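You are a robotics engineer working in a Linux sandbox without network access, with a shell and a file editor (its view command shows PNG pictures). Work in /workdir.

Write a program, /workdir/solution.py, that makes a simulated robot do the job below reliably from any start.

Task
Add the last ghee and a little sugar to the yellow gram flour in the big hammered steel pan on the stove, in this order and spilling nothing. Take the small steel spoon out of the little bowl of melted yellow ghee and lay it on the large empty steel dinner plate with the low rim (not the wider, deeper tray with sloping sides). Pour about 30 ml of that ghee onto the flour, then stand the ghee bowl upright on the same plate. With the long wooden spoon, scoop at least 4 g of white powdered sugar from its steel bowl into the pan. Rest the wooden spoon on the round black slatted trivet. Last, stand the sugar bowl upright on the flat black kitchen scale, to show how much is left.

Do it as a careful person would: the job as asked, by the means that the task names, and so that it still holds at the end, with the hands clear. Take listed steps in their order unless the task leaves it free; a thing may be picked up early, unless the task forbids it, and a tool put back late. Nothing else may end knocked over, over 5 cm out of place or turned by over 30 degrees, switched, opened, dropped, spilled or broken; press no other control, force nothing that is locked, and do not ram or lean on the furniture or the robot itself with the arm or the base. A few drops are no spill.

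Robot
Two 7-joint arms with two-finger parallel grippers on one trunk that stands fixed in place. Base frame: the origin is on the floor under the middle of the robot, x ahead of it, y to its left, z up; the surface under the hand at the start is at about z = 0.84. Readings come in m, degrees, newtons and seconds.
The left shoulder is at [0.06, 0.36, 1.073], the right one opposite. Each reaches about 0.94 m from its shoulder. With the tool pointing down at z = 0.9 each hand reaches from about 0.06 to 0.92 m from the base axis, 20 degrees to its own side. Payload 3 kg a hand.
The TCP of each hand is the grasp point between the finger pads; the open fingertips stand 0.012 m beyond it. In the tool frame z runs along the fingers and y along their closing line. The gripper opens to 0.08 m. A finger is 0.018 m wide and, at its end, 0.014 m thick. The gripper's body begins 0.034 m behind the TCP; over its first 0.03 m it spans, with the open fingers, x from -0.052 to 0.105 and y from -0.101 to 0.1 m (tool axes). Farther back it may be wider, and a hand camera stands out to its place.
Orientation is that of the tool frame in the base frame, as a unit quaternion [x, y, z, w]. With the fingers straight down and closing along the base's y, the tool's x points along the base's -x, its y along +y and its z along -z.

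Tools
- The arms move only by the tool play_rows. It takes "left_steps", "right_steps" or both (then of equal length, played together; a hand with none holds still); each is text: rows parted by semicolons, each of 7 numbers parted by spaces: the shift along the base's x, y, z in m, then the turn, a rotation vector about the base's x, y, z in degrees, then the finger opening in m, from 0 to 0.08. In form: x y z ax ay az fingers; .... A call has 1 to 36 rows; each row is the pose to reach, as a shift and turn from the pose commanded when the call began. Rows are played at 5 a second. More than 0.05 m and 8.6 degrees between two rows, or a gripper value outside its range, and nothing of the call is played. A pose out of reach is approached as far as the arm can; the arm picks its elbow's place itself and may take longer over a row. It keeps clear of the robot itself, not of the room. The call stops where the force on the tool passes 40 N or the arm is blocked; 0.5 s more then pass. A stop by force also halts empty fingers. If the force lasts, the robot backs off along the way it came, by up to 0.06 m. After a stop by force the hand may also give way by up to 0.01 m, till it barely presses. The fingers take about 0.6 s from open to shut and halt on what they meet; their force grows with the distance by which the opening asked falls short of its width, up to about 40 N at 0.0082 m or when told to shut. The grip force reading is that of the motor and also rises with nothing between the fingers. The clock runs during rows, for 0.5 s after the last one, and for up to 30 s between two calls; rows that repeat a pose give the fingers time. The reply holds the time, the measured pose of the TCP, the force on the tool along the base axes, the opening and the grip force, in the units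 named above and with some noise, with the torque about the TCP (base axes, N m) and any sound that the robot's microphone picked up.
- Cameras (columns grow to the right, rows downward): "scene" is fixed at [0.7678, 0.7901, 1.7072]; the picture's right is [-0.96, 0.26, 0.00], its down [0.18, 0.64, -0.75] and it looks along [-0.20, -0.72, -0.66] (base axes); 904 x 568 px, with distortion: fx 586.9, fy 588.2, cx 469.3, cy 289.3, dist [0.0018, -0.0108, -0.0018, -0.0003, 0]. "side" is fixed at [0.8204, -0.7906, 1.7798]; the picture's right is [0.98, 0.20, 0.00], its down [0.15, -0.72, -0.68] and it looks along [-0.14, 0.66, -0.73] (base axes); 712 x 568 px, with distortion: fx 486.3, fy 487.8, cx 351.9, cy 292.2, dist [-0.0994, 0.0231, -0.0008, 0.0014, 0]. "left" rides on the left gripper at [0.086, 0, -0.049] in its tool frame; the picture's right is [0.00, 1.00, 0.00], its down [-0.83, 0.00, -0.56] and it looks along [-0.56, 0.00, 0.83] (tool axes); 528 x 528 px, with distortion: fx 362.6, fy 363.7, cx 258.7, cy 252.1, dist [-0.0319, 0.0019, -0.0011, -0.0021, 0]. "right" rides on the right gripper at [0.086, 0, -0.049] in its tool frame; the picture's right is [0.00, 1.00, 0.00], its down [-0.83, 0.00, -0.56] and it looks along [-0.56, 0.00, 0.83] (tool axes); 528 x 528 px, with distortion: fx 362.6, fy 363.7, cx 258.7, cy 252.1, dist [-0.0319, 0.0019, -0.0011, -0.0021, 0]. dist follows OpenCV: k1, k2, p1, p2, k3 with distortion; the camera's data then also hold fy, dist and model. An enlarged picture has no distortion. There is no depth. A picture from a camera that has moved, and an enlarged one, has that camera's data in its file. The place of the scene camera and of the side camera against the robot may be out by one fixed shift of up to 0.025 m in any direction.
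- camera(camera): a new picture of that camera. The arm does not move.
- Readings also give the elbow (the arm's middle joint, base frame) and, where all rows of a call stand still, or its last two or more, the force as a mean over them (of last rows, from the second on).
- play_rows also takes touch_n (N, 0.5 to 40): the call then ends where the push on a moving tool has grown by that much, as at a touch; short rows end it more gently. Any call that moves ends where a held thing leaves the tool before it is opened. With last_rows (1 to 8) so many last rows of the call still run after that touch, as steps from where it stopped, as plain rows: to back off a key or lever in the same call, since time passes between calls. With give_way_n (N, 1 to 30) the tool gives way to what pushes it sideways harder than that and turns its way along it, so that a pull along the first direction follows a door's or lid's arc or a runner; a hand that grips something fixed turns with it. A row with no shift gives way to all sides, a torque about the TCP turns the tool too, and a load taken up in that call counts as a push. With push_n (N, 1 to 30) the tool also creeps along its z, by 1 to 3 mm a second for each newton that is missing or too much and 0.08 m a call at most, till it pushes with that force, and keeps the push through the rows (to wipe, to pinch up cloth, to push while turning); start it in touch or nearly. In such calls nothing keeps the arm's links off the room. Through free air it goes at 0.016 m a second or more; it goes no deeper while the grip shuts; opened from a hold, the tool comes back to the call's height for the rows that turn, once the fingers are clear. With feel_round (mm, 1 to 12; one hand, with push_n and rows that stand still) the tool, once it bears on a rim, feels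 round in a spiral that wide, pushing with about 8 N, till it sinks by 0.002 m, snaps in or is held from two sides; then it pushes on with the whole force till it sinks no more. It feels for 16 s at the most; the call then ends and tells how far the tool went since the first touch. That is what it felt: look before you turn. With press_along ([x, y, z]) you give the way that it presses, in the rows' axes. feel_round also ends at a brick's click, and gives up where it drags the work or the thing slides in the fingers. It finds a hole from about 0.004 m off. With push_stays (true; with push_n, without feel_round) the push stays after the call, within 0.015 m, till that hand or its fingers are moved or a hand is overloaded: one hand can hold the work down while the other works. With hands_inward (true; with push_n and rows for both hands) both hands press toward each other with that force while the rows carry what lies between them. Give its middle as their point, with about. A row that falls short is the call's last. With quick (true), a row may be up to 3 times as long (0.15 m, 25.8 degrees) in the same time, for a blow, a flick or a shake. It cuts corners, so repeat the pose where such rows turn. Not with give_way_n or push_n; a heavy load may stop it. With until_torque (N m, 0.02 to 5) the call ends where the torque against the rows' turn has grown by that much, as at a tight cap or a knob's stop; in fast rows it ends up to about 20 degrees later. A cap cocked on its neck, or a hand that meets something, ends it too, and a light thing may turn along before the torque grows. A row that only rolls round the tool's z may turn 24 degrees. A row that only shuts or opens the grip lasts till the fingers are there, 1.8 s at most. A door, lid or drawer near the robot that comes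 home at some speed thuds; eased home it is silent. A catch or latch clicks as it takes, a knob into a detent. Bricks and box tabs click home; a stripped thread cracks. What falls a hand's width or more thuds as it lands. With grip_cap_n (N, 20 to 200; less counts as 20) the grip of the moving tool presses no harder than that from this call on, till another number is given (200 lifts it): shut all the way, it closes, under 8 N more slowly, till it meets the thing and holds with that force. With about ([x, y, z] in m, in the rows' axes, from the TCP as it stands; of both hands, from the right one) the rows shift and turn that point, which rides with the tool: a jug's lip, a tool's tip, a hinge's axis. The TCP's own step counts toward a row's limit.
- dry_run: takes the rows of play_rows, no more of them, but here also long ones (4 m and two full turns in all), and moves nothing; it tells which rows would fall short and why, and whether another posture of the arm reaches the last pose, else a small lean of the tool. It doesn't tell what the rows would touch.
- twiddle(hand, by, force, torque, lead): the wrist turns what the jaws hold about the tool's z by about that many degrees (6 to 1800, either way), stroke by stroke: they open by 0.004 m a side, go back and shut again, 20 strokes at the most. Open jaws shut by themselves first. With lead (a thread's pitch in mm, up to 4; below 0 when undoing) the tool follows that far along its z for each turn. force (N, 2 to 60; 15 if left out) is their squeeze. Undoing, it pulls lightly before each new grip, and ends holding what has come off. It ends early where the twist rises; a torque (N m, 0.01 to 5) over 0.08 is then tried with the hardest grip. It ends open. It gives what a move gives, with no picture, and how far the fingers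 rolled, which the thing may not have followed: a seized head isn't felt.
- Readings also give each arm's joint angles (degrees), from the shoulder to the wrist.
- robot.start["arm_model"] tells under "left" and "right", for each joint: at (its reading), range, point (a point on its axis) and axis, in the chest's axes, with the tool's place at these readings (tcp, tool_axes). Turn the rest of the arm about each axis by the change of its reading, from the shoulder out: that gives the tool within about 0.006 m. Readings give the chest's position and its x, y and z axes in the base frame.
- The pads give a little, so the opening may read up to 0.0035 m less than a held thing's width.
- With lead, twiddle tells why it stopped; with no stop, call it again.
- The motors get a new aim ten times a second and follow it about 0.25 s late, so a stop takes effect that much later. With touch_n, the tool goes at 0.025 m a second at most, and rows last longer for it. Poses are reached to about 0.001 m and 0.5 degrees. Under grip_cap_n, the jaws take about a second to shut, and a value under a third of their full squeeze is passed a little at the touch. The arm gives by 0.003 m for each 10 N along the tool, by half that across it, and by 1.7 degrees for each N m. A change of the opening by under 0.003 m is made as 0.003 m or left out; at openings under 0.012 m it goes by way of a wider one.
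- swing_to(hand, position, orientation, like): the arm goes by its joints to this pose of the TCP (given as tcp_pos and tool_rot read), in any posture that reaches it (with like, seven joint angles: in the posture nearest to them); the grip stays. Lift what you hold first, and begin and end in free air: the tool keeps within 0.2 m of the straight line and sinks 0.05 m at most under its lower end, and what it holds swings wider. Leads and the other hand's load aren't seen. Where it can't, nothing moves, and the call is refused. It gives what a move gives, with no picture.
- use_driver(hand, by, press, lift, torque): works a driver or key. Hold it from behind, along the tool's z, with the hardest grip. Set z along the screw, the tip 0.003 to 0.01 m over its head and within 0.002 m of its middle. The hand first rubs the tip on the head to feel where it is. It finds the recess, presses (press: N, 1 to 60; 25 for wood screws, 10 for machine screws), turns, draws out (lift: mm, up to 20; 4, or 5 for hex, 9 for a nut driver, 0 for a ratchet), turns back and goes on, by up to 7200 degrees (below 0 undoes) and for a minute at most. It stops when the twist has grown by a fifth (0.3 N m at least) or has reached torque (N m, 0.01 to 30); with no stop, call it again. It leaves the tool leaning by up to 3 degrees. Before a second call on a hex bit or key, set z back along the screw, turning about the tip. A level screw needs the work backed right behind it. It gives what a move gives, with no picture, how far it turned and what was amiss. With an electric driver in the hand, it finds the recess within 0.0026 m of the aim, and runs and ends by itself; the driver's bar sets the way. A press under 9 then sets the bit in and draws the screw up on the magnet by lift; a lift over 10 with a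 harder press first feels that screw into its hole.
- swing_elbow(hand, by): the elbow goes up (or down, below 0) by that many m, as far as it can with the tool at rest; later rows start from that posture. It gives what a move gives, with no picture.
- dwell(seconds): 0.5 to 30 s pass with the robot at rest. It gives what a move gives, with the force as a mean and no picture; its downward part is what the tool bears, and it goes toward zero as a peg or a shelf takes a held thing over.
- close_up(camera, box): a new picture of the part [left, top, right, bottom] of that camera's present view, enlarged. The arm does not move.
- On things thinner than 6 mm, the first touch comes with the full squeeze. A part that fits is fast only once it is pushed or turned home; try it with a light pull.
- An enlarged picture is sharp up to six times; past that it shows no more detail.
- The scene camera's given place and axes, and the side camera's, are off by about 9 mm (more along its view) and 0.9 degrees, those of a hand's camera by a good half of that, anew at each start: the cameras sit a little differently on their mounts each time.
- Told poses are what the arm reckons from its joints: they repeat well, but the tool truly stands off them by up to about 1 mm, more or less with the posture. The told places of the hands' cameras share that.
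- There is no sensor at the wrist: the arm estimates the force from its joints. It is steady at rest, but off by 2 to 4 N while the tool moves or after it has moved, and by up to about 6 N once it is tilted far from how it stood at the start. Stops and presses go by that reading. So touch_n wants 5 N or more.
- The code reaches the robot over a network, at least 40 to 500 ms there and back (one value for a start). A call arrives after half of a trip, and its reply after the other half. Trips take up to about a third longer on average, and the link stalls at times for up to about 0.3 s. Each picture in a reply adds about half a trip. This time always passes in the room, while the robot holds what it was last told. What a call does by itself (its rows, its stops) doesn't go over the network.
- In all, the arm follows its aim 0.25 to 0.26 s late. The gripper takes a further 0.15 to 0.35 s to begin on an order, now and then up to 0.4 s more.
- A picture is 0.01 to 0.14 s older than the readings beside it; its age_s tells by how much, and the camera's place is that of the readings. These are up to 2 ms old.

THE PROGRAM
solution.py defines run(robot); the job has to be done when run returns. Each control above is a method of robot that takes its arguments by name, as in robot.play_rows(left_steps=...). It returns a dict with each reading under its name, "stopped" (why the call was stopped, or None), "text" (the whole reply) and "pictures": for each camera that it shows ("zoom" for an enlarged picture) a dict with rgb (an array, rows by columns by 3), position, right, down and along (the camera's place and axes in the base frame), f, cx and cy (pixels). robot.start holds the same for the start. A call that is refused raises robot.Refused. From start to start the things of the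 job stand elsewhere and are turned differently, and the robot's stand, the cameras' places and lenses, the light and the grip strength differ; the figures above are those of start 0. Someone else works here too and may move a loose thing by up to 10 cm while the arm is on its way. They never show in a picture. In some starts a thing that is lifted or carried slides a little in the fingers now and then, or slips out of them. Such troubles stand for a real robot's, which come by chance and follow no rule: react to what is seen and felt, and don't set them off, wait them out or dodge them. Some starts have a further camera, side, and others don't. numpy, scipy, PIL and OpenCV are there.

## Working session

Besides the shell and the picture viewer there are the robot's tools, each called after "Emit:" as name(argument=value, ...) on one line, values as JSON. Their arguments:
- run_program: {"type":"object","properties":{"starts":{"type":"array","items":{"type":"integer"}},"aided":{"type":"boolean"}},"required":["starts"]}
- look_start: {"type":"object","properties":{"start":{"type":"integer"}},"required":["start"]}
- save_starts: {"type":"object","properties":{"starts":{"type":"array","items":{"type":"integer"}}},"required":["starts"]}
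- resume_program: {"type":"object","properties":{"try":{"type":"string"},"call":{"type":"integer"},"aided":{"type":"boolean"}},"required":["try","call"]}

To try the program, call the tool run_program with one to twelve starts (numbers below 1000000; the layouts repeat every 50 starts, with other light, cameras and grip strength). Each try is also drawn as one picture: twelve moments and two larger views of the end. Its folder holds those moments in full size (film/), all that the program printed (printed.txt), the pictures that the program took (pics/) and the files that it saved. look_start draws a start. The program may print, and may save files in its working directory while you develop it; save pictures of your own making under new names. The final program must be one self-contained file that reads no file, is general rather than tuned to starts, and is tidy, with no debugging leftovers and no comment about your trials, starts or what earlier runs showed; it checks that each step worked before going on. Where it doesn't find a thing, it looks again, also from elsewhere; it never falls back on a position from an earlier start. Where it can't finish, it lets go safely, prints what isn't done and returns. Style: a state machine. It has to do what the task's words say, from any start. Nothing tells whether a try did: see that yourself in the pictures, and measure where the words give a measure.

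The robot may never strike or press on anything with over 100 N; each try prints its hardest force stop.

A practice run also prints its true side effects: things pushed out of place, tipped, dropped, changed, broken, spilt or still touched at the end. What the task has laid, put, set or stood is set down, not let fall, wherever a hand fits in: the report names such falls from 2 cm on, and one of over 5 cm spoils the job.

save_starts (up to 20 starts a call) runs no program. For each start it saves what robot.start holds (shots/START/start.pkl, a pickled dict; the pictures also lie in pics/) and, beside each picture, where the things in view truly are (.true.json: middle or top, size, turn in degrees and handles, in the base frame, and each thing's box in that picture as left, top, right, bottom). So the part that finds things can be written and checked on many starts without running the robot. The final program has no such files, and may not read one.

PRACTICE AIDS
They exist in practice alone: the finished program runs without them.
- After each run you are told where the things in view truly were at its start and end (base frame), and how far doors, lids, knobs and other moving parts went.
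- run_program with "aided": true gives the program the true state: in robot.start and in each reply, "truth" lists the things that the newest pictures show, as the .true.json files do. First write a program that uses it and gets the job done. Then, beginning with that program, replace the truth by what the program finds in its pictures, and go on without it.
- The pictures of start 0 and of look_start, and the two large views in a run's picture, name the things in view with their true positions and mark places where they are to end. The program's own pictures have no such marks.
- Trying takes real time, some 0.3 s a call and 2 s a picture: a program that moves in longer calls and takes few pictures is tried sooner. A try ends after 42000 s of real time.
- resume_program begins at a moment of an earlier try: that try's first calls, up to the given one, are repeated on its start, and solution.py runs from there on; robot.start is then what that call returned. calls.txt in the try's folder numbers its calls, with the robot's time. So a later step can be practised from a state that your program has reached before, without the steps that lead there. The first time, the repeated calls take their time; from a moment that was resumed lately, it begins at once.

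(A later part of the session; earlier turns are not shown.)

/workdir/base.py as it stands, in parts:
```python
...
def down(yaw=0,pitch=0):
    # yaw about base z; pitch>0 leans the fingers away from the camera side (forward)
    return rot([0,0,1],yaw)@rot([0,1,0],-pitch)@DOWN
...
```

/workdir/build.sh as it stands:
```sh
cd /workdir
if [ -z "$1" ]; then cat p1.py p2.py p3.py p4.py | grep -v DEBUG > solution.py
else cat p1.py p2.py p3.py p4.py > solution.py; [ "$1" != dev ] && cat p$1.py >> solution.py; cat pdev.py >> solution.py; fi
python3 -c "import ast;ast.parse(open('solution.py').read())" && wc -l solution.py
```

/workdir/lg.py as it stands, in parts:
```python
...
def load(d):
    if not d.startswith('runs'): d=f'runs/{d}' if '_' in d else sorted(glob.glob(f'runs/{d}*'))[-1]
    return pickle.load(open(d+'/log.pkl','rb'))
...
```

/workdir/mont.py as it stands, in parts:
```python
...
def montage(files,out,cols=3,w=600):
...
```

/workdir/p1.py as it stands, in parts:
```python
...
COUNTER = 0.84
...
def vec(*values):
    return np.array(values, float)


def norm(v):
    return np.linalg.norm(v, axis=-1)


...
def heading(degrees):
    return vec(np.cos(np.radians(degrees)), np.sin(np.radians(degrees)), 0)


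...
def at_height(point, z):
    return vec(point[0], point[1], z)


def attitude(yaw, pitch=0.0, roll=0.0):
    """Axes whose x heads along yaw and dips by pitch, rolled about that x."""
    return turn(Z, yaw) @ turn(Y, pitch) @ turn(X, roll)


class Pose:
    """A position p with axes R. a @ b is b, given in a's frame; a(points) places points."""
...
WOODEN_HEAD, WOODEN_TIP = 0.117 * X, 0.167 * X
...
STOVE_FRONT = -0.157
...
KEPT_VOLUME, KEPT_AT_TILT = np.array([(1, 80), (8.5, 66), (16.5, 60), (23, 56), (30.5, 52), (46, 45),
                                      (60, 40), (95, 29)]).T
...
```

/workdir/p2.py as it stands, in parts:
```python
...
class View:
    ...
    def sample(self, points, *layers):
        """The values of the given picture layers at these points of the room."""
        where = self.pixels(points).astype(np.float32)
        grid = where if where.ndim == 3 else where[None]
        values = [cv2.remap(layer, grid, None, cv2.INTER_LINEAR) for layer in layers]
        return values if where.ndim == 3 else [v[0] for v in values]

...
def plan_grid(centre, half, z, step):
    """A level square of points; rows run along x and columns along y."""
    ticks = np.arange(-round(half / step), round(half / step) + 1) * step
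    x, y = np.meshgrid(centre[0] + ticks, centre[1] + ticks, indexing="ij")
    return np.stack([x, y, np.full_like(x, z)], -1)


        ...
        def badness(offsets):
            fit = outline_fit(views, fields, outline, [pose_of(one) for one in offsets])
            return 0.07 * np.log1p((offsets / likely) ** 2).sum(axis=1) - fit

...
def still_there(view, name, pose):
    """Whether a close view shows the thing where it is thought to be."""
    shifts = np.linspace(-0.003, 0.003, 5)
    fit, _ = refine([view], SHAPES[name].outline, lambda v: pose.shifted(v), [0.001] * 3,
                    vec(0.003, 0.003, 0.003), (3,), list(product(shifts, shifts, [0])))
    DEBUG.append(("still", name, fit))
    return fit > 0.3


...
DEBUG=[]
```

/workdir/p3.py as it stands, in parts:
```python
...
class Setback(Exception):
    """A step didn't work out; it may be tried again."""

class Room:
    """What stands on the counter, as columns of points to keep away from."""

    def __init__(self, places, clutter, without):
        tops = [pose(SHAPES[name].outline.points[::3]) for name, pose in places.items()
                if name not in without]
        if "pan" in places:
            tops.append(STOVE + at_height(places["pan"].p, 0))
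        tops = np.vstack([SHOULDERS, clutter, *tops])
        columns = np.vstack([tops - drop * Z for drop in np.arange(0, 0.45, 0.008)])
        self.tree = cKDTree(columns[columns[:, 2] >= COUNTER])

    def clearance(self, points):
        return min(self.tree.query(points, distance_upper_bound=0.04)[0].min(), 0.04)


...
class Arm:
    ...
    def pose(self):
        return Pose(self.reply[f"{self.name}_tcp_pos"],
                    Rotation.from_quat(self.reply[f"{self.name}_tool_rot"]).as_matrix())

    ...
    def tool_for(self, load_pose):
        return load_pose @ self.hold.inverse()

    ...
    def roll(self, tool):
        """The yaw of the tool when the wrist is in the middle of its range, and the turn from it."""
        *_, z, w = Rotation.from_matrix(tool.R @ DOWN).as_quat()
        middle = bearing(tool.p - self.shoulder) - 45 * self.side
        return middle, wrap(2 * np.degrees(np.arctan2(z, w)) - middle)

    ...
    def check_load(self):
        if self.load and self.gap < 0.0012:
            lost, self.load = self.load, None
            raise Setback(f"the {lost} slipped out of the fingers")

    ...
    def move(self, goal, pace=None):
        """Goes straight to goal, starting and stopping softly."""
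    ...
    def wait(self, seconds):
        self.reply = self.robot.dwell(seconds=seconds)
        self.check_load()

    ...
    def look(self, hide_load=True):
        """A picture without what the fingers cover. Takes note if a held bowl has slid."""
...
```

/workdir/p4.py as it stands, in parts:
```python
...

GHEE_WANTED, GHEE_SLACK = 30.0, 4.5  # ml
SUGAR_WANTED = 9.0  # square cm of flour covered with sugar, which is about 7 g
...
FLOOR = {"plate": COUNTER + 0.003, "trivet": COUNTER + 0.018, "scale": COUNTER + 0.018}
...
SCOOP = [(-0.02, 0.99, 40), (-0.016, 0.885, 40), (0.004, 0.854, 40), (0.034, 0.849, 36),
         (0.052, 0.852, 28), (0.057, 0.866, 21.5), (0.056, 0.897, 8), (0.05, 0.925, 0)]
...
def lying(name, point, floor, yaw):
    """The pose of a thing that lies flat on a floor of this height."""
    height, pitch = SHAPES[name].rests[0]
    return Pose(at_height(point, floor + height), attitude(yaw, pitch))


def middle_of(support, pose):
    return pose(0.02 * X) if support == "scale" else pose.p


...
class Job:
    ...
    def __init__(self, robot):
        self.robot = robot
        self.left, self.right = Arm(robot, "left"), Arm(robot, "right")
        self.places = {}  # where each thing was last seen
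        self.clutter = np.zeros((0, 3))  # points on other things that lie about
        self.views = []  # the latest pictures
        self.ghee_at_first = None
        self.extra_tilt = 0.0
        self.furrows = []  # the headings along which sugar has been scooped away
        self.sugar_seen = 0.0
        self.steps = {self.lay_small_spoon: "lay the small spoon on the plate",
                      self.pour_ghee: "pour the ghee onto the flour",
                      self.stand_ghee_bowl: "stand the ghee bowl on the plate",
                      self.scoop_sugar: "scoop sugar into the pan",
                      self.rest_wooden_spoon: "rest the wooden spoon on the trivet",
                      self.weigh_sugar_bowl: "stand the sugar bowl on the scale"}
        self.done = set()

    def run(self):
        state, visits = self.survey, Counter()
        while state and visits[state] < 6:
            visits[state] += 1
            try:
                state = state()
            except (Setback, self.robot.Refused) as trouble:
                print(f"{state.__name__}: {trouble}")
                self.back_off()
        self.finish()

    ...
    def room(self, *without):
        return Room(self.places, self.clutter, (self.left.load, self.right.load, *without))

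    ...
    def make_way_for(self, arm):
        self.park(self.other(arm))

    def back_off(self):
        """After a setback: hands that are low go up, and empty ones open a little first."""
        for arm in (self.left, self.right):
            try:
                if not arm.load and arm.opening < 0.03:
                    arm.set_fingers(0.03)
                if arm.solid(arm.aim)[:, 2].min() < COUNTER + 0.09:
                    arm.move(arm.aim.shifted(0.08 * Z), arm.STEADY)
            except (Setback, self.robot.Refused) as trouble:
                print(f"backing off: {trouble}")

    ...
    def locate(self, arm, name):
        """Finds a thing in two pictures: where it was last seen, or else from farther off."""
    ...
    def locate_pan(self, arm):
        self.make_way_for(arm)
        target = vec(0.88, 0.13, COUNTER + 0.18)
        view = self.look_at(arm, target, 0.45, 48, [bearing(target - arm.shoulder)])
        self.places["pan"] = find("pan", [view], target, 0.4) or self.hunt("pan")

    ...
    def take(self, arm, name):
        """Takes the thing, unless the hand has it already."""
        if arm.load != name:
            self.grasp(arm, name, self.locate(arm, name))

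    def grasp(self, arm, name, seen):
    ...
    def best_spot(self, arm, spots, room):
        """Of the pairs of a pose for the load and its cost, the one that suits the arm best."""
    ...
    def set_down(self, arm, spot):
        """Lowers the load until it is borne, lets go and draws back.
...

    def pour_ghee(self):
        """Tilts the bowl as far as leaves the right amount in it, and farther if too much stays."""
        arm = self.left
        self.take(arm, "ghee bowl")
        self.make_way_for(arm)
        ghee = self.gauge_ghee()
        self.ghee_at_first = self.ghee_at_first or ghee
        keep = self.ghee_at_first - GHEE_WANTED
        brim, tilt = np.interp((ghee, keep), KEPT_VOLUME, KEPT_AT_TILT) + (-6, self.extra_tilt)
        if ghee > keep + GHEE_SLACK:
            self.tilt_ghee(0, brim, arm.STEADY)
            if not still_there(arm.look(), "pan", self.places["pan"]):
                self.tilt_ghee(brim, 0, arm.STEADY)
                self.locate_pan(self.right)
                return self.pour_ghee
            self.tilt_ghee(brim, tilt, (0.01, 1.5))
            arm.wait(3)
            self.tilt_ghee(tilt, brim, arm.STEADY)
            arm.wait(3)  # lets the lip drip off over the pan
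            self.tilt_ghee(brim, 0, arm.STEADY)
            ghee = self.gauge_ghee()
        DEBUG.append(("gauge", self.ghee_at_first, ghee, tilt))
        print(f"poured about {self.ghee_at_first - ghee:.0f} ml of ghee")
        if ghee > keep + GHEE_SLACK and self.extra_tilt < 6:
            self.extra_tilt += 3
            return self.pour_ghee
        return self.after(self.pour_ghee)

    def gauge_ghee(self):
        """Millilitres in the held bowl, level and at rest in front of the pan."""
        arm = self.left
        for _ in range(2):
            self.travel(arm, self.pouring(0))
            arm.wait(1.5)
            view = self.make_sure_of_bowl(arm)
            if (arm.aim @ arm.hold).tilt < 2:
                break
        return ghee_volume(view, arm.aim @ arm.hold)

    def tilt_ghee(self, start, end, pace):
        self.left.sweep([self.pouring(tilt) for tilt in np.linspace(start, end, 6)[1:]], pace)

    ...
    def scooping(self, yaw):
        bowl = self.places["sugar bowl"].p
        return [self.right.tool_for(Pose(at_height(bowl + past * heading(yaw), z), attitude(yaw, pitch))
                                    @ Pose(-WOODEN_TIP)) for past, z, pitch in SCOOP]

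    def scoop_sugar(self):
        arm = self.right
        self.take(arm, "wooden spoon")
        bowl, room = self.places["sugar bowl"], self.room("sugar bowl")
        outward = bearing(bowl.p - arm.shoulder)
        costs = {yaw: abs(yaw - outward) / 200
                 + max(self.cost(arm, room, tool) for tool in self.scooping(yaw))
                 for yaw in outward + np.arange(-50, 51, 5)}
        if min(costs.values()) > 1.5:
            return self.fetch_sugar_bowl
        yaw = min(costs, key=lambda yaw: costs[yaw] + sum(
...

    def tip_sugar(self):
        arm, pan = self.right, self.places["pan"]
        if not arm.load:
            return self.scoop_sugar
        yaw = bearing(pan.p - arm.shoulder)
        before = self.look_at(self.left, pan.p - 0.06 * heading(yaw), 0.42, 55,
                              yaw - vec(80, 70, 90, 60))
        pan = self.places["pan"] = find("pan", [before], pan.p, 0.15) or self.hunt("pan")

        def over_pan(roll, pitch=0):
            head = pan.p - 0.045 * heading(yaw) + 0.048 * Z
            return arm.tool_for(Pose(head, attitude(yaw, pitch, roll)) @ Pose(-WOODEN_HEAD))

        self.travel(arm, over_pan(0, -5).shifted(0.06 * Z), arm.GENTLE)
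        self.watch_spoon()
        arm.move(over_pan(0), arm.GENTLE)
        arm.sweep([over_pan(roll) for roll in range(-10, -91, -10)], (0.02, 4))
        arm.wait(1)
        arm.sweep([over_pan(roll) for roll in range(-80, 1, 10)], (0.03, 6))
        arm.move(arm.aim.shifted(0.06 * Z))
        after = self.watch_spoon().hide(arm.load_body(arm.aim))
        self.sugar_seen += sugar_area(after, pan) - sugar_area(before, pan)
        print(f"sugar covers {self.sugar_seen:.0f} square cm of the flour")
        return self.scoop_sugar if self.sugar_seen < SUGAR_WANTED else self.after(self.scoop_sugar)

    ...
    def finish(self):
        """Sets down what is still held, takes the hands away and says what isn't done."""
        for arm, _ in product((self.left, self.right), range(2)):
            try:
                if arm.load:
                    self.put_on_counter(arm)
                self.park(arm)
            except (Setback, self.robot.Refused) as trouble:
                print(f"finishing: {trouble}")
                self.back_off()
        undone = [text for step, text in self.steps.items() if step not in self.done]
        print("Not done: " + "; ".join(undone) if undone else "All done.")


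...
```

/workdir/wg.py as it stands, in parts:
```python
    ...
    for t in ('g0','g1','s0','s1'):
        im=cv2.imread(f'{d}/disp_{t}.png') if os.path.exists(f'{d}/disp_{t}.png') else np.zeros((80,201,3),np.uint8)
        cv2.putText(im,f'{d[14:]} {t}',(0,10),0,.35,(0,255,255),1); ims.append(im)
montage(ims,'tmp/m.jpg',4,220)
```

View /workdir/tmp/m.jpg

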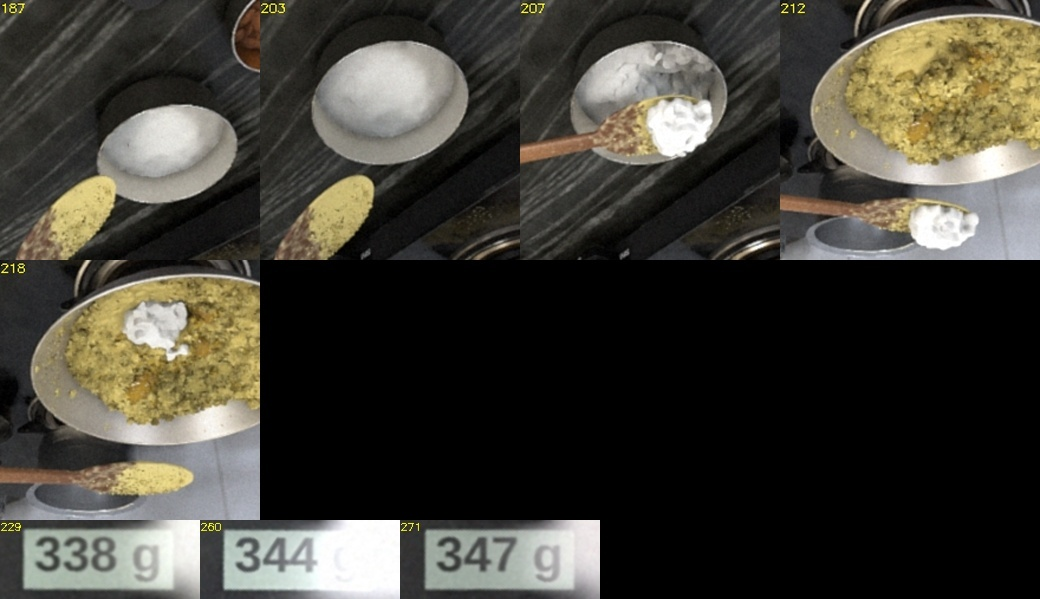

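```bash
cd /workdir; python3 - <<'E'
def sub(f,a,b):
    s=open(f).read(); assert s.count(a)==1,(f,a,s.count(a)); open(f,'w').write(s.replace(a,b))
sub('p2.py','''    """Whether a close view shows the thing where it is thought to be."""''','''    """Whether a close view shows the thing where it is thought to be; a load hides its support."""''')
sub('p2.py','''    return fit > 0.3
''','''    return fit > {"plate": 0.25, "scale": 0.25, "trivet": 0.58}.get(name, 0.75)
''')
s=open('p4.py').read(); a=s.index('    def pour_ghee'); b=s.index('    def gauge_ghee')
open('p4.py','w').write(s[:a]+'''    def pour_ghee(self):
        """Gauges how much is still missing and pours most of that, till it is near enough."""
        arm = self.left
        self.take(arm, "ghee bowl")
        self.make_way_for(arm)
        ghee = self.gauge_ghee()
        self.ghee_at_first = self.ghee_at_first or ghee
        kept = self.ghee_kept or ghee
        poured = self.ghee_at_first - min(ghee, kept + 7)  # the last tilt can't have left much more
        DEBUG.append(("gauge", ghee, kept, poured))
        if poured > GHEE_WANTED - GHEE_SLACK:
            print(f"poured about {poured:.0f} ml of ghee")
            return self.after(self.pour_ghee)
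        keep = kept - 0.85 * (GHEE_WANTED - poured)
        brim, tilt = np.interp((kept, keep), KEPT_VOLUME, KEPT_AT_TILT) - (6, 0)
        self.tilt_ghee(0, brim, arm.STEADY)
        if not still_there(arm.look(), "pan", self.places["pan"]):
            self.tilt_ghee(brim, 0, arm.STEADY)
            self.locate_pan(self.right)
            return self.pour_ghee
        self.tilt_ghee(brim, tilt, (0.01, 1.5))
        arm.wait(3)
        self.ghee_kept = keep
        self.tilt_ghee(tilt, brim, arm.STEADY)
        arm.wait(3)  # lets the lip drip off over the pan
        self.tilt_ghee(brim, 0, arm.STEADY)
        return self.pour_ghee

'''+s[b:])
sub('p4.py','''        self.ghee_at_first = None
        self.extra_tilt = 0.0
''','''        self.ghee_at_first = None  # ml in the bowl, as gauged
        self.ghee_kept = None  # ml that the last tilt should have left in it
''')
sub('p4.py','30.0, 4.5  # ml','30.0, 3.0  # ml')
sub('p4.py','visits[state] < 6','visits[state] < 8')
E
cat > pweigh.py <<'E'


# ---- dev: weighing experiment
class Job(Job):
    def floors(self, name):
        return [COUNTER, FLOOR['plate'], FLOOR['scale']] if name=='ghee bowl' else super().floors(name)
    def weigh(self, name, tag):
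        arm=self.left
        for k in range(3):
            try:
                if tag not in self.weighed:
                    if not arm.load:
                        self.take(arm,name); self.home=self.places[name]
                    m=middle_of('scale',self.places['scale'])
                    self.set_down(arm,self.best_spot(arm,[(lying(name,m,FLOOR['scale'],y),0) for y in range(0,360,10)],self.room('scale')))
                    seen=self.locate(arm,name); v=self.views[0]
                    g=plan_grid((0,0),.04,0,.0004)[60:140][::-1,::-1]+(-.087,0,0)
                    cv2.imwrite(f'disp_{tag}.png', v.sample(self.places['scale'](g),v.rgb)[0][...,::-1])
                    self.weighed.add(tag); self.grasp(arm,name,seen)
                self.take(arm,name)
                self.set_down(arm,self.home); return
            except Setback as t: print('weigh',t); self.back_off()
    weighed=None
    def after(self, step):
        if self.weighed is None: self.weighed=set()
        if step==self.lay_small_spoon: self.weigh('ghee bowl','g0')
        if step==self.stand_ghee_bowl: self.weigh('ghee bowl','g1'); return None
        return super().after(step)
E
sh build.sh weigh
```

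```text
1385 solution.py
```

Emit:
run_program(starts=[214,217,229,205,303,318], aided=true)

```text
start 214: the program ran to its end; ended at 471 s after 263 calls; force stops 0; side effects: none; picture: runs/019_start214/film.png
truly, at the start (base frame, m): steel ghee spoon middle [0.511, -0.07, 0.875], turned -140.0 degrees; steel dinner plate middle [0.33, -0.12, 0.854], turned -90.0 degrees; steel ghee bowl middle [0.539, -0.053, 0.864], turned -90.0 degrees; hammered steel kadhai pan middle [0.85, 0.15, 1.001], turned -90.0 degrees; wooden spoon middle [0.347, 0.092, 0.859], turned -90.0 degrees; steel sugar bowl middle [0.468, 0.186, 0.871], turned 90.0 degrees; trivet middle [0.374, -0.375, 0.849], turned -22.0 degrees; kitchen scale pan top [0.338, 0.39, 0.858], turned -90.0 degrees
truly, at the end (base frame, m): steel ghee spoon middle [0.383, -0.137, 0.846], turned -104.0 degrees; steel dinner plate middle [0.33, -0.12, 0.854], turned -90.0 degrees; steel ghee bowl middle [0.286, -0.15, 0.868], turned -119.0 degrees; hammered steel kadhai pan middle [0.85, 0.15, 1.001], turned -90.0 degrees; wooden spoon middle [0.348, 0.092, 0.859], turned -90.0 degrees; steel sugar bowl middle [0.468, 0.186, 0.871], turned 90.0 degrees; trivet middle [0.374, -0.375, 0.849], turned -22.0 degrees; kitchen scale pan top [0.338, 0.39, 0.858], turned -90.0 degrees; tall steel besan tin lid middle [0.6, -0.65, 0.965], turned -90.0 degrees; steel raisin bowl middle [0.51, 0.605, 0.86], turned -90.0 degrees; tall steel besan tin middle [0.6, -0.65, 0.905], turned -90.0 degrees; steel cashew bowl middle [0.52, 0.495, 0.86], turned -90.0 degrees; lighter plunger middle [0.532, -0.606, 0.85], slid to -0.0 (shut 0.0, open 0.014); steel gas lighter middle [0.532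, -0.525, 0.849], turned -90.0 degrees; short steel ghee tin lid middle [0.56, -0.8, 0.92], turned -90.0 degrees; steel almond bowl middle [0.515, 0.385, 0.86], turned -90.0 degrees
truly, parts that move: lighter plunger slides from 0 (shut) to 14 (open) mm: -0 at the start, -0 to -0 on the way, -0 at the end; right gas knob turns from 0 (shut) to 180 (open) degrees: -0 at the start, -0 to -0 on the way, -0 at the end; middle gas knob turns from 0 (shut) to 180 (open) degrees: -0 at the start, -0 to -0 on the way, -0 at the end; left gas knob turns from 0 (shut) to 180 (open) degrees: -0 at the start, -0 to -0 on the way, -0 at the end; kitchen scale tare button slides from 0 (shut) to 2 (open) mm: -0 at the start, -0 to -0 on the way, -0 at the end
[ WARN:0@349.245] global loadsave.cpp:1063 imwrite_ Unsupported depth image for selected encoder is fallbacked to CV_8U.
poured about 34 ml of ghee
Not done: stand the ghee bowl on the plate; scoop sugar into the pan; rest the wooden spoon on the trivet; stand the sugar bowl on the scale

start 217: the program ran to its end; ended at 471 s after 246 calls; force stops 0; side effects: none; picture: runs/019_start217/film.png
truly, at the start (base frame, m): steel ghee spoon middle [0.511, -0.07, 0.875], turned -140.0 degrees; steel dinner plate middle [0.33, -0.12, 0.854], turned -90.0 degrees; steel ghee bowl middle [0.539, -0.053, 0.864], turned -90.0 degrees; hammered steel kadhai pan middle [0.85, 0.15, 1.001], turned -90.0 degrees; wooden spoon middle [0.347, 0.092, 0.859], turned -90.0 degrees; steel sugar bowl middle [0.499, 0.185, 0.871], turned 95.0 degrees; trivet middle [0.614, -0.33, 0.849], turned 111.0 degrees; kitchen scale pan top [0.338, 0.39, 0.858], turned -90.0 degrees; steel almond bowl middle [0.515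, 0.385, 0.86], turned -90.0 degrees
truly, at the end (base frame, m): steel ghee spoon middle [0.385, -0.137, 0.846], turned -105.0 degrees; steel dinner plate middle [0.33, -0.12, 0.854], turned -90.0 degrees; steel ghee bowl middle [0.287, -0.149, 0.868], turned -112.0 degrees; hammered steel kadhai pan middle [0.85, 0.15, 1.001], turned -90.0 degrees; wooden spoon middle [0.348, 0.092, 0.859], turned -90.0 degrees; steel sugar bowl middle [0.499, 0.185, 0.871], turned 95.0 degrees; trivet middle [0.614, -0.33, 0.849], turned 111.0 degrees; kitchen scale pan top [0.338, 0.39, 0.858], turned -90.0 degrees; tall steel besan tin lid middle [0.6, -0.65, 0.965], turned -90.0 degrees; steel raisin bowl middle [0.51, 0.605, 0.86], turned -90.0 degrees; tall steel besan tin middle [0.6, -0.65, 0.905], turned -90.0 degrees; lighter plunger middle [0.532, -0.606, 0.85], slid to -0.0 (shut 0.0, open 0.014); steel cashew bowl middle [0.52, 0.495, 0.86], turned -90.0 degrees; steel gas lighter middle [0.532, -0.525, 0.849], turned -90.0 degrees; short steel ghee tin lid middle [0.56, -0.8, 0.92], turned -90.0 degrees; steel almond bowl middle [0.515, 0.385, 0.86], turned -90.0 degrees
truly, parts that move: lighter plunger slides from 0 (shut) to 14 (open) mm: -0 at the start, -0 to -0 on the way, -0 at the end; right gas knob turns from 0 (shut) to 180 (open) degrees: -0 at the start, -0 to -0 on the way, -0 at the end; middle gas knob turns from 0 (shut) to 180 (open) degrees: -0 at the start, -0 to -0 on the way, -0 at the end; left gas knob turns from 0 (shut) to 180 (open) degrees: -0 at the start, -0 to -0 on the way, -0 at the end; kitchen scale tare button slides from 0 (shut) to 2 (open) mm: -0 at the start, -0 to -0 on the way, -0 at the end
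[ WARN:0@377.175] global loadsave.cpp:1063 imwrite_ Unsupported depth image for selected encoder is fallbacked to CV_8U.
poured about 30 ml of ghee
Not done: stand the ghee bowl on the plate; scoop sugar into the pan; rest the wooden spoon on the trivet; stand the sugar bowl on the scale

start 229: the program ran to its end; ended at 595 s after 270 calls; force stops 0; side effects: none; picture: runs/019_start229/film.png
truly, at the start (base frame, m): steel ghee spoon middle [0.511, -0.071, 0.875], turned -140.0 degrees; steel dinner plate middle [0.33, -0.12, 0.854], turned -90.0 degrees; steel ghee bowl middle [0.538, -0.054, 0.864], turned -90.0 degrees; hammered steel kadhai pan middle [0.85, 0.15, 1.001], turned -90.0 degrees; wooden spoon middle [0.347, 0.092, 0.859], turned -90.0 degrees; steel sugar bowl middle [0.542, 0.232, 0.871], turned -46.0 degrees; trivet middle [0.598, -0.242, 0.849], turned -85.0 degrees; kitchen scale pan top [0.338, 0.39, 0.858], turned -90.0 degrees
truly, at the end (base frame, m): steel ghee spoon middle [0.385, -0.136, 0.846], turned -105.0 degrees; steel dinner plate middle [0.33, -0.12, 0.854], turned -90.0 degrees; steel ghee bowl middle [0.289, -0.155, 0.868], turned -83.0 degrees; hammered steel kadhai pan middle [0.85, 0.15, 1.001], turned -90.0 degrees; wooden spoon middle [0.348, 0.092, 0.859], turned -90.0 degrees; steel sugar bowl middle [0.542, 0.232, 0.871], turned -46.0 degrees; trivet middle [0.598, -0.242, 0.849], turned -85.0 degrees; kitchen scale pan top [0.338, 0.39, 0.858], turned -90.0 degrees; tall steel besan tin lid middle [0.6, -0.65, 0.965], turned -90.0 degrees; steel raisin bowl middle [0.51, 0.605, 0.86], turned -90.0 degrees; tall steel besan tin middle [0.6, -0.65, 0.905], turned -90.0 degrees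; steel cashew bowl middle [0.52, 0.495, 0.86], turned -90.0 degrees; lighter plunger middle [0.532, -0.606, 0.85], slid to -0.0 (shut 0.0, open 0.014); steel gas lighter middle [0.532, -0.526, 0.849], turned -90.0 degrees; short steel ghee tin lid middle [0.56, -0.8, 0.92], turned -90.0 degrees; steel almond bowl middle [0.515, 0.385, 0.86], turned -90.0 degrees
truly, parts that move: lighter plunger slides from 0 (shut) to 14 (open) mm: -0 at the start, -0 to -0 on the way, -0 at the end; right gas knob turns from 0 (shut) to 180 (open) degrees: -0 at the start, -0 to -0 on the way, -0 at the end; middle gas knob turns from 0 (shut) to 180 (open) degrees: -0 at the start, -0 to -0 on the way, -0 at the end; left gas knob turns from 0 (shut) to 180 (open) degrees: -0 at the start, -0 to -0 on the way, -0 at the end; kitchen scale tare button slides from 0 (shut) to 2 (open) mm: -0 at the start, -0 to -0 on the way, -0 at the end
[ WARN:0@419.202] global loadsave.cpp:1063 imwrite_ Unsupported depth image for selected encoder is fallbacked to CV_8U.
poured about 32 ml of ghee
Not done: stand the ghee bowl on the plate; scoop sugar into the pan; rest the wooden spoon on the trivet; stand the sugar bowl on the scale

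start 205: the program ran to its end; ended at 573 s after 272 calls; force stops 0; side effects: none; picture: runs/019_start205/film.png
truly, at the start (base frame, m): steel ghee spoon middle [0.511, -0.07, 0.875], turned -140.0 degrees; steel dinner plate middle [0.33, -0.12, 0.854], turned -90.0 degrees; steel ghee bowl middle [0.539, -0.053, 0.864], turned -90.0 degrees; hammered steel kadhai pan middle [0.85, 0.15, 1.001], turned -90.0 degrees; wooden spoon middle [0.347, 0.092, 0.859], turned -90.0 degrees; steel sugar bowl middle [0.623, 0.212, 0.871], turned -71.0 degrees; trivet middle [0.325, -0.432, 0.849], turned 163.0 degrees; kitchen scale pan top [0.338, 0.39, 0.858], turned -90.0 degrees; middle gas knob middle [0.677, -0.126, 0.889], turned to -0.0 degrees (shut 0.0, open 180.0); left gas knob middle [0.677, -0.017, 0.889], turned to -0.0 degrees (shut 0.0, open 180.0)
truly, at the end (base frame, m): steel ghee spoon middle [0.384, -0.137, 0.846], turned -105.0 degrees; steel dinner plate middle [0.33, -0.12, 0.854], turned -90.0 degrees; steel ghee bowl middle [0.285, -0.155, 0.868], turned -83.0 degrees; hammered steel kadhai pan middle [0.85, 0.15, 1.001], turned -90.0 degrees; wooden spoon middle [0.348, 0.092, 0.859], turned -90.0 degrees; steel sugar bowl middle [0.623, 0.212, 0.871], turned -71.0 degrees; trivet middle [0.325, -0.432, 0.849], turned 163.0 degrees; kitchen scale pan top [0.338, 0.39, 0.858], turned -90.0 degrees; tall steel besan tin lid middle [0.6, -0.65, 0.965], turned -90.0 degrees; steel raisin bowl middle [0.51, 0.605, 0.86], turned -90.0 degrees; tall steel besan tin middle [0.6, -0.65, 0.905], turned -90.0 degrees; steel cashew bowl middle [0.52, 0.495, 0.86], turned -90.0 degrees; lighter plunger middle [0.532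, -0.606, 0.85], slid to -0.0 (shut 0.0, open 0.014); steel gas lighter middle [0.532, -0.525, 0.849], turned -90.0 degrees; short steel ghee tin lid middle [0.56, -0.8, 0.92], turned -90.0 degrees; steel almond bowl middle [0.515, 0.385, 0.86], turned -90.0 degrees
truly, parts that move: middle gas knob turns from 0 (shut) to 180 (open) degrees: -0 at the start, -0 to -0 on the way, -0 at the end; left gas knob turns from 0 (shut) to 180 (open) degrees: -0 at the start, -0 to -0 on the way, -0 at the end; lighter plunger slides from 0 (shut) to 14 (open) mm: -0 at the start, -0 to -0 on the way, -0 at the end; right gas knob turns from 0 (shut) to 180 (open) degrees: -0 at the start, -0 to -0 on the way, -0 at the end; kitchen scale tare button slides from 0 (shut) to 2 (open) mm: -0 at the start, -0 to -0 on the way, -0 at the end
[ WARN:0@398.168] global loadsave.cpp:1063 imwrite_ Unsupported depth image for selected encoder is fallbacked to CV_8U.
poured about 28 ml of ghee
Not done: stand the ghee bowl on the plate; scoop sugar into the pan; rest the wooden spoon on the trivet; stand the sugar bowl on the scale

start 303: the program ran to its end; ended at 474 s after 260 calls; force stops 0; side effects: none; picture: runs/019_start303/film.png
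truly, at the start (base frame, m): steel ghee spoon middle [0.561, -0.12, 0.875], turned -140.0 degrees; steel dinner plate middle [0.38, -0.17, 0.854], turned -90.0 degrees; steel ghee bowl middle [0.589, -0.103, 0.864], turned -90.0 degrees; hammered steel kadhai pan middle [0.9, 0.1, 1.001], turned -90.0 degrees; wooden spoon middle [0.397, 0.042, 0.859], turned -90.0 degrees; steel sugar bowl middle [0.657, 0.167, 0.871], turned 178.0 degrees; trivet middle [0.643, -0.368, 0.849], turned 19.0 degrees; kitchen scale pan top [0.388, 0.34, 0.858], turned -90.0 degrees
truly, at the end (base frame, m): steel ghee spoon middle [0.435, -0.184, 0.846], turned -105.0 degrees; steel dinner plate middle [0.38, -0.17, 0.854], turned -90.0 degrees; steel ghee bowl middle [0.335, -0.203, 0.868], turned -83.0 degrees; hammered steel kadhai pan middle [0.9, 0.1, 1.001], turned -90.0 degrees; wooden spoon middle [0.399, 0.042, 0.859], turned -90.0 degrees; steel sugar bowl middle [0.657, 0.167, 0.871], turned 178.0 degrees; trivet middle [0.643, -0.368, 0.849], turned 19.0 degrees; kitchen scale pan top [0.388, 0.34, 0.858], turned -90.0 degrees; tall steel besan tin lid middle [0.65, -0.7, 0.965], turned -90.0 degrees; steel raisin bowl middle [0.56, 0.555, 0.86], turned -90.0 degrees; steel gas lighter middle [0.582, -0.575, 0.849], turned -90.0 degrees; lighter plunger middle [0.582, -0.656, 0.85], slid to -0.0 (shut 0.0, open 0.014); steel cashew bowl middle [0.57, 0.445, 0.86], turned -90.0 degrees; tall steel besan tin middle [0.65, -0.7, 0.905], turned -90.0 degrees; kitchen scale middle [0.37, 0.34, 0.849], turned -90.0 degrees; short steel ghee tin lid middle [0.61, -0.85, 0.92], turned -90.0 degrees
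truly, parts that move: lighter plunger slides from 0 (shut) to 14 (open) mm: -0 at the start, -0 to -0 on the way, -0 at the end; kitchen scale tare button slides from 0 (shut) to 2 (open) mm: -0 at the start, -0 to -0 on the way, -0 at the end; middle gas knob turns from 0 (shut) to 180 (open) degrees: -0 at the start, -0 to -0 on the way, -0 at the end; right gas knob turns from 0 (shut) to 180 (open) degrees: -0 at the start, -0 to -0 on the way, -0 at the end; left gas knob turns from 0 (shut) to 180 (open) degrees: -0 at the start, -0 to -0 on the way, -0 at the end; top drawer slides from 0 (shut) to 475 (open) mm: 0 at the start, 0 to 0 on the way, 0 at the end; second drawer slides from 0 (shut) to 475 (open) mm: 0 at the start, 0 to 0 on the way, 0 at the end
[ WARN:0@371.034] global loadsave.cpp:1063 imwrite_ Unsupported depth image for selected encoder is fallbacked to CV_8U.
poured about 33 ml of ghee
Not done: stand the ghee bowl on the plate; scoop sugar into the pan; rest the wooden spoon on the trivet; stand the sugar bowl on the scale

start 318: the program ran to its end; ended at 464 s after 262 calls; force stops 0; side effects: none; picture: runs/019_start318/film.png
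truly, at the start (base frame, m): steel ghee spoon middle [0.511, -0.121, 0.875], turned -140.0 degrees; steel dinner plate middle [0.33, -0.17, 0.854], turned -90.0 degrees; steel ghee bowl middle [0.538, -0.104, 0.864], turned -90.0 degrees; hammered steel kadhai pan middle [0.85, 0.1, 1.001], turned -90.0 degrees; wooden spoon middle [0.347, 0.042, 0.859], turned -90.0 degrees; steel sugar bowl middle [0.573, 0.15, 0.871], turned -99.0 degrees; trivet middle [0.5, -0.34, 0.849], turned -90.0 degrees; kitchen scale pan top [0.338, 0.34, 0.858], turned -90.0 degrees; steel almond bowl middle [0.515, 0.335, 0.86], turned -90.0 degrees
truly, at the end (base frame, m): steel ghee spoon middle [0.386, -0.172, 0.846], turned -90.0 degrees; steel dinner plate middle [0.33, -0.17, 0.854], turned -90.0 degrees; steel ghee bowl middle [0.295, -0.211, 0.868], turned -73.0 degrees; hammered steel kadhai pan middle [0.85, 0.1, 1.001], turned -90.0 degrees; wooden spoon middle [0.348, 0.042, 0.859], turned -90.0 degrees; steel sugar bowl middle [0.573, 0.15, 0.871], turned -99.0 degrees; trivet middle [0.5, -0.34, 0.849], turned -90.0 degrees; kitchen scale pan top [0.338, 0.34, 0.858], turned -90.0 degrees; tall steel besan tin lid middle [0.6, -0.7, 0.965], turned -90.0 degrees; steel raisin bowl middle [0.51, 0.555, 0.86], turned -90.0 degrees; steel gas lighter middle [0.532, -0.576, 0.849], turned -90.0 degrees; lighter plunger middle [0.532, -0.656, 0.85], slid to -0.0 (shut 0.0, open 0.014); tall steel besan tin middle [0.6, -0.7, 0.905], turned -90.0 degrees; steel cashew bowl middle [0.52, 0.445, 0.86], turned -90.0 degrees; short steel ghee tin lid middle [0.56, -0.85, 0.92], turned -90.0 degrees; steel almond bowl middle [0.515, 0.335, 0.86], turned -90.0 degrees
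truly, parts that move: lighter plunger slides from 0 (shut) to 14 (open) mm: -0 at the start, -0 to -0 on the way, -0 at the end; middle gas knob turns from 0 (shut) to 180 (open) degrees: -0 at the start, -0 to -0 on the way, -0 at the end; right gas knob turns from 0 (shut) to 180 (open) degrees: -0 at the start, -0 to -0 on the way, -0 at the end; left gas knob turns from 0 (shut) to 180 (open) degrees: -0 at the start, -0 to -0 on the way, -0 at the end; kitchen scale tare button slides from 0 (shut) to 2 (open) mm: -0 at the start, -0 to -0 on the way, -0 at the end
[ WARN:0@360.069] global loadsave.cpp:1063 imwrite_ Unsupported depth image for selected encoder is fallbacked to CV_8U.
poured about 28 ml of ghee
Not done: stand the ghee bowl on the plate; scoop sugar into the pan; rest the wooden spoon on the trivet; stand the sugar bowl on the scale
```

```bash
cd /workdir; sh build.sh
python3 - <<'E'
import sys; sys.path.insert(0,'/workdir')
from lg import *
ims=[]
for d in sorted(glob.glob('runs/019*')):
    print(d[5:],[np.round(e['debug'][1:],1).tolist() for e in load(d) if e.get('debug',[0])[0]=='gauge'])
    for t in('g0','g1'):
        im=cv2.imread(f'{d}/disp_{t}.png'); cv2.putText(im,f'{d[14:]} {t}',(0,10),0,.35,(0,255,255),1); ims.append(im)
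montage(ims,'tmp/m.jpg',4,180)
E
awk 'length>100{print FILENAME":"FNR": "$0}' solution.py
```

```text
1320 solution.py
019_start205 [[58.7, 58.7, 0.0], [36.5, 33.2, 22.2], [30.5, 26.6, 28.2]]
019_start214 [[55.1, 55.1, 0.0], [29.5, 29.6, 25.6], [20.7, 25.9, 34.4]]
019_start217 [[49.3, 49.3, 0.0], [19.3, 23.8, 30.0]]
019_start229 [[60.5, 60.5, 0.0], [39.0, 35.0, 21.5], [29.0, 27.8, 31.5]]
019_start303 [[53.3, 53.3, 0.0], [28.0, 27.8, 25.3], [20.2, 23.9, 33.1]]
019_start318 [[59.3, 59.3, 0.0], [35.5, 33.8, 23.8], [31.0, 28.6, 28.3]]
solution.py:192: KEPT_VOLUME, KEPT_AT_TILT = np.array([(1, 80), (8.5, 66), (16.5, 60), (23, 56), (30.5, 52), (46, 45),
solution.py:414:         trials = steps * minimize(lambda x: badness(x[None] * steps)[0], start, method="Nelder-Mead",
solution.py:445:         return tool @ Pose(move[:3], Rotation.from_rotvec(move[3:], degrees=True).as_matrix()) @ hold
solution.py:594:     """The tool pose whose camera looks at target, heading along yaw, this far from straight down."""
solution.py:637:         """The yaw of the tool when the wrist is in the middle of its range, and the turn from it."""
solution.py:647:         excess = vec((reach - 0.66) / 0.04, (0.34 - reach) / 0.08, (abs(self.roll(tool)[1]) - 105) / 40)
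solution.py:1047:         """Carries the load to its support, looks at that again, sets the load down and checks it."""
solution.py:1100:                 yield lying(name, (x, y), COUNTER, yaw), 0.3 * norm(vec(x, y, 0) - at_height(plate, 0))
solution.py:1122:         for yaw, back, aside in product(range(0, 360, 5), (0.02, 0.035, 0.05), (0, -0.015, 0.015, -0.03, 0.03)):
solution.py:1125:             cost = 12 * norm(vec(back - 0.02, aside)) + 6 * along_slats + 0.5 * (1 - heading(yaw)[0])
solution.py:1205:         """The tool pose that holds the ghee bowl's lip over the flour, or short of it when upright."""
solution.py:1219:         return [self.right.tool_for(Pose(at_height(bowl + past * heading(yaw), z), attitude(yaw, pitch))
```

View /workdir/tmp/m.jpg

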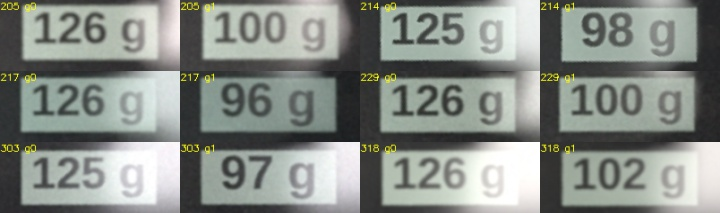

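```bash
cd /workdir; python3 - <<'E'
def sub(f,a,b):
    s=open(f).read(); assert s.count(a)==1,(f,a,s.count(a)); open(f,'w').write(s.replace(a,b))
sub('p1.py','''KEPT_VOLUME, KEPT_AT_TILT = np.array([(1, 80), (8.5, 66), (16.5, 60), (23, 56), (30.5, 52), (46, 45),
                                      (60, 40), (95, 29)]).T''','''KEPT_VOLUME, KEPT_AT_TILT = np.array([
    (1, 80), (8.5, 66), (16.5, 60), (23, 56), (30.5, 52), (46, 45), (60, 40), (95, 29)]).T''')
sub('p2.py','''        trials = steps * minimize(lambda x: badness(x[None] * steps)[0], start, method="Nelder-Mead",
                                  options={"initial_simplex": simplex, "xatol": 0.05,
                                           "fatol": 1e-3, "maxfev": 600}).x[None]''','''        options = {"initial_simplex": simplex, "xatol": 0.05, "fatol": 1e-3, "maxfev": 600}
        trials = steps * minimize(lambda x: badness(x[None] * steps)[0], start,
                                  method="Nelder-Mead", options=options).x[None]''')
sub('p2.py','''        return tool @ Pose(move[:3], Rotation.from_rotvec(move[3:], degrees=True).as_matrix()) @ hold''','''        spin = Rotation.from_rotvec(move[3:], degrees=True).as_matrix()
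        return tool @ Pose(move[:3], spin) @ hold''')
sub('p3.py','heading along yaw, this far from straight down."""','heading along yaw, lean off the vertical."""')
sub('p3.py','"""The yaw of the tool when the wrist is in the middle of its range, and the turn from it."""','"""The tool\'s yaw with the wrist in the middle of its range, and the turn from that."""')
sub('p3.py','''        excess = vec((reach - 0.66) / 0.04, (0.34 - reach) / 0.08, (abs(self.roll(tool)[1]) - 105) / 40)''','''        twist = abs(self.roll(tool)[1])
        excess = vec((reach - 0.66) / 0.04, (0.34 - reach) / 0.08, (twist - 105) / 40)''')
sub('p4.py','"""Carries the load to its support, looks at that again, sets the load down and checks it."""','"""Carries the load to its support, looks at that again, sets the load down and checks."""')
sub('p4.py','''                yield lying(name, (x, y), COUNTER, yaw), 0.3 * norm(vec(x, y, 0) - at_height(plate, 0))''','''                yield lying(name, (x, y), COUNTER, yaw), 0.3 * norm(vec(x, y) - plate[:2])''')
sub('p4.py','''        for yaw, back, aside in product(range(0, 360, 5), (0.02, 0.035, 0.05), (0, -0.015, 0.015, -0.03, 0.03)):''','''        for yaw, back, aside in product(range(0, 360, 5), (0.02, 0.035, 0.05),
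                                        (0, -0.015, 0.015, -0.03, 0.03)):''')
sub('p4.py','''            cost = 12 * norm(vec(back - 0.02, aside)) + 6 * along_slats + 0.5 * (1 - heading(yaw)[0])''','''            cost = 12 * norm(vec(back - 0.02, aside)) + 6 * along_slats + (1 - heading(yaw)[0]) / 2''')
sub('p4.py','''"""The tool pose that holds the ghee bowl's lip over the flour, or short of it when upright."""''','''"""The tool pose with the ghee bowl's lip over the flour, or short of it when upright."""''')
sub('p4.py','''        bowl = self.places["sugar bowl"].p
        return [self.right.tool_for(Pose(at_height(bowl + past * heading(yaw), z), attitude(yaw, pitch))
                                    @ Pose(-WOODEN_TIP)) for past, z, pitch in SCOOP]''','''        """The tool poses that lead the wooden spoon through the sugar along this heading."""
        bowl = self.places["sugar bowl"].p
        tips = [Pose(at_height(bowl + past * heading(yaw), z), attitude(yaw, pitch))
                for past, z, pitch in SCOOP]
        return [self.right.tool_for(tip @ Pose(-WOODEN_TIP)) for tip in tips]''')
# slip location
sub('p3.py','''class Room:''','''class Slip(Setback):
    """The named thing has left the fingers at this pose."""

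    def __init__(self, name, pose):
        super().__init__(f"the {name} slipped out of the fingers")
        self.name, self.pose = name, pose


class Room:''')
sub('p3.py','''            raise Setback(f"the {lost} slipped out of the fingers")''','''            raise Slip(lost, self.aim @ self.hold)''')
sub('p4.py','''                print(f"{state.__name__}: {trouble}")
                self.back_off()''','''                print(f"{state.__name__}: {trouble}")
                self.back_off(trouble)''')
sub('p4.py','''                print(f"finishing: {trouble}")
                self.back_off()''','''                print(f"finishing: {trouble}")
                self.back_off(trouble)''')
sub('p4.py','''    def back_off(self):
        """After a setback: hands that are low go up, and empty ones open a little first."""
''','''    def back_off(self, trouble):
        """Hands that are low go up, and empty ones open a little first. Notes where a load fell."""
        if isinstance(trouble, Slip):
            x, y, _ = trouble.pose.p
            x = min(x, self.places["pan"].p[0] + STOVE_FRONT - 0.07)
            self.places[trouble.name] = lying(trouble.name, (x, y), COUNTER, trouble.pose.yaw)
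''')
sub('p4.py','''            except (Setback, self.robot.Refused) as trouble:
                print(f"backing off: {trouble}")''','''            except (Setback, self.robot.Refused) as more:
                print(f"backing off: {more}")''')
sub('p4.py','''    def scoop_sugar(self):
''','''    def scoop_sugar(self):
        """Fills the wooden spoon, each time from another side, with the left camera watching."""
''')
sub('p4.py','''    def tip_sugar(self):
''','''    def tip_sugar(self):
        """Rolls the spoon over close above the flour and sees how much sugar has landed there."""
''')
sub('pweigh.py','self.back_off()','self.back_off(t)')
E
sh build.sh; awk 'length>100{print FILENAME":"FNR": "$0}' solution.py; grep -n "DEBUG\|pickle\|open(" solution.py
python3 - <<'E'
import ast,builtins
src=open('/workdir/solution.py').read(); t=ast.parse(src)
defs=set(); 
for n in ast.walk(t):
    if isinstance(n,(ast.FunctionDef,ast.ClassDef)): defs.add(n.name)
for n in t.body:
    if isinstance(n,ast.Assign):
        for x in ast.walk(n):
            if isinstance(x,ast.Name) and isinstance(x.ctx,ast.Store): defs.add(x.id)
    if isinstance(n,(ast.Import,ast.ImportFrom)): defs|={a.asname or a.name for a in n.names}
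used={n.id for n in ast.walk(t) if isinstance(n,ast.Name) and isinstance(n.ctx,ast.Load)}|{n.attr for n in ast.walk(t) if isinstance(n,ast.Attribute)}
print('unused',sorted(defs-used))
stored={n.id for n in ast.walk(t) if isinstance(n,ast.Name) and isinstance(n.ctx,ast.Store)}|{n.arg for n in ast.walk(t) if isinstance(n,ast.arg)}|{n.name for n in ast.walk(t) if isinstance(n,ast.ExceptHandler)}
print('undefined',{n.id for n in ast.walk(t) if isinstance(n,ast.Name) and isinstance(n.ctx,ast.Load)}-defs-stored-set(dir(builtins)))
for f in ast.walk(t):
    if isinstance(f,ast.FunctionDef):
        st={n.id for n in ast.walk(f) if isinstance(n,ast.Name) and isinstance(n.ctx,ast.Store)}; ld={n.id for n in ast.walk(f) if isinstance(n,ast.Name) and isinstance(n.ctx,ast.Load)}
        if st-ld-{'_'}: print(f.name,st-ld)
E
cp solution.py tmp/clean_020.py
```

```text
1339 solution.py
unused ['__call__', '__matmul__']
undefined set()
```

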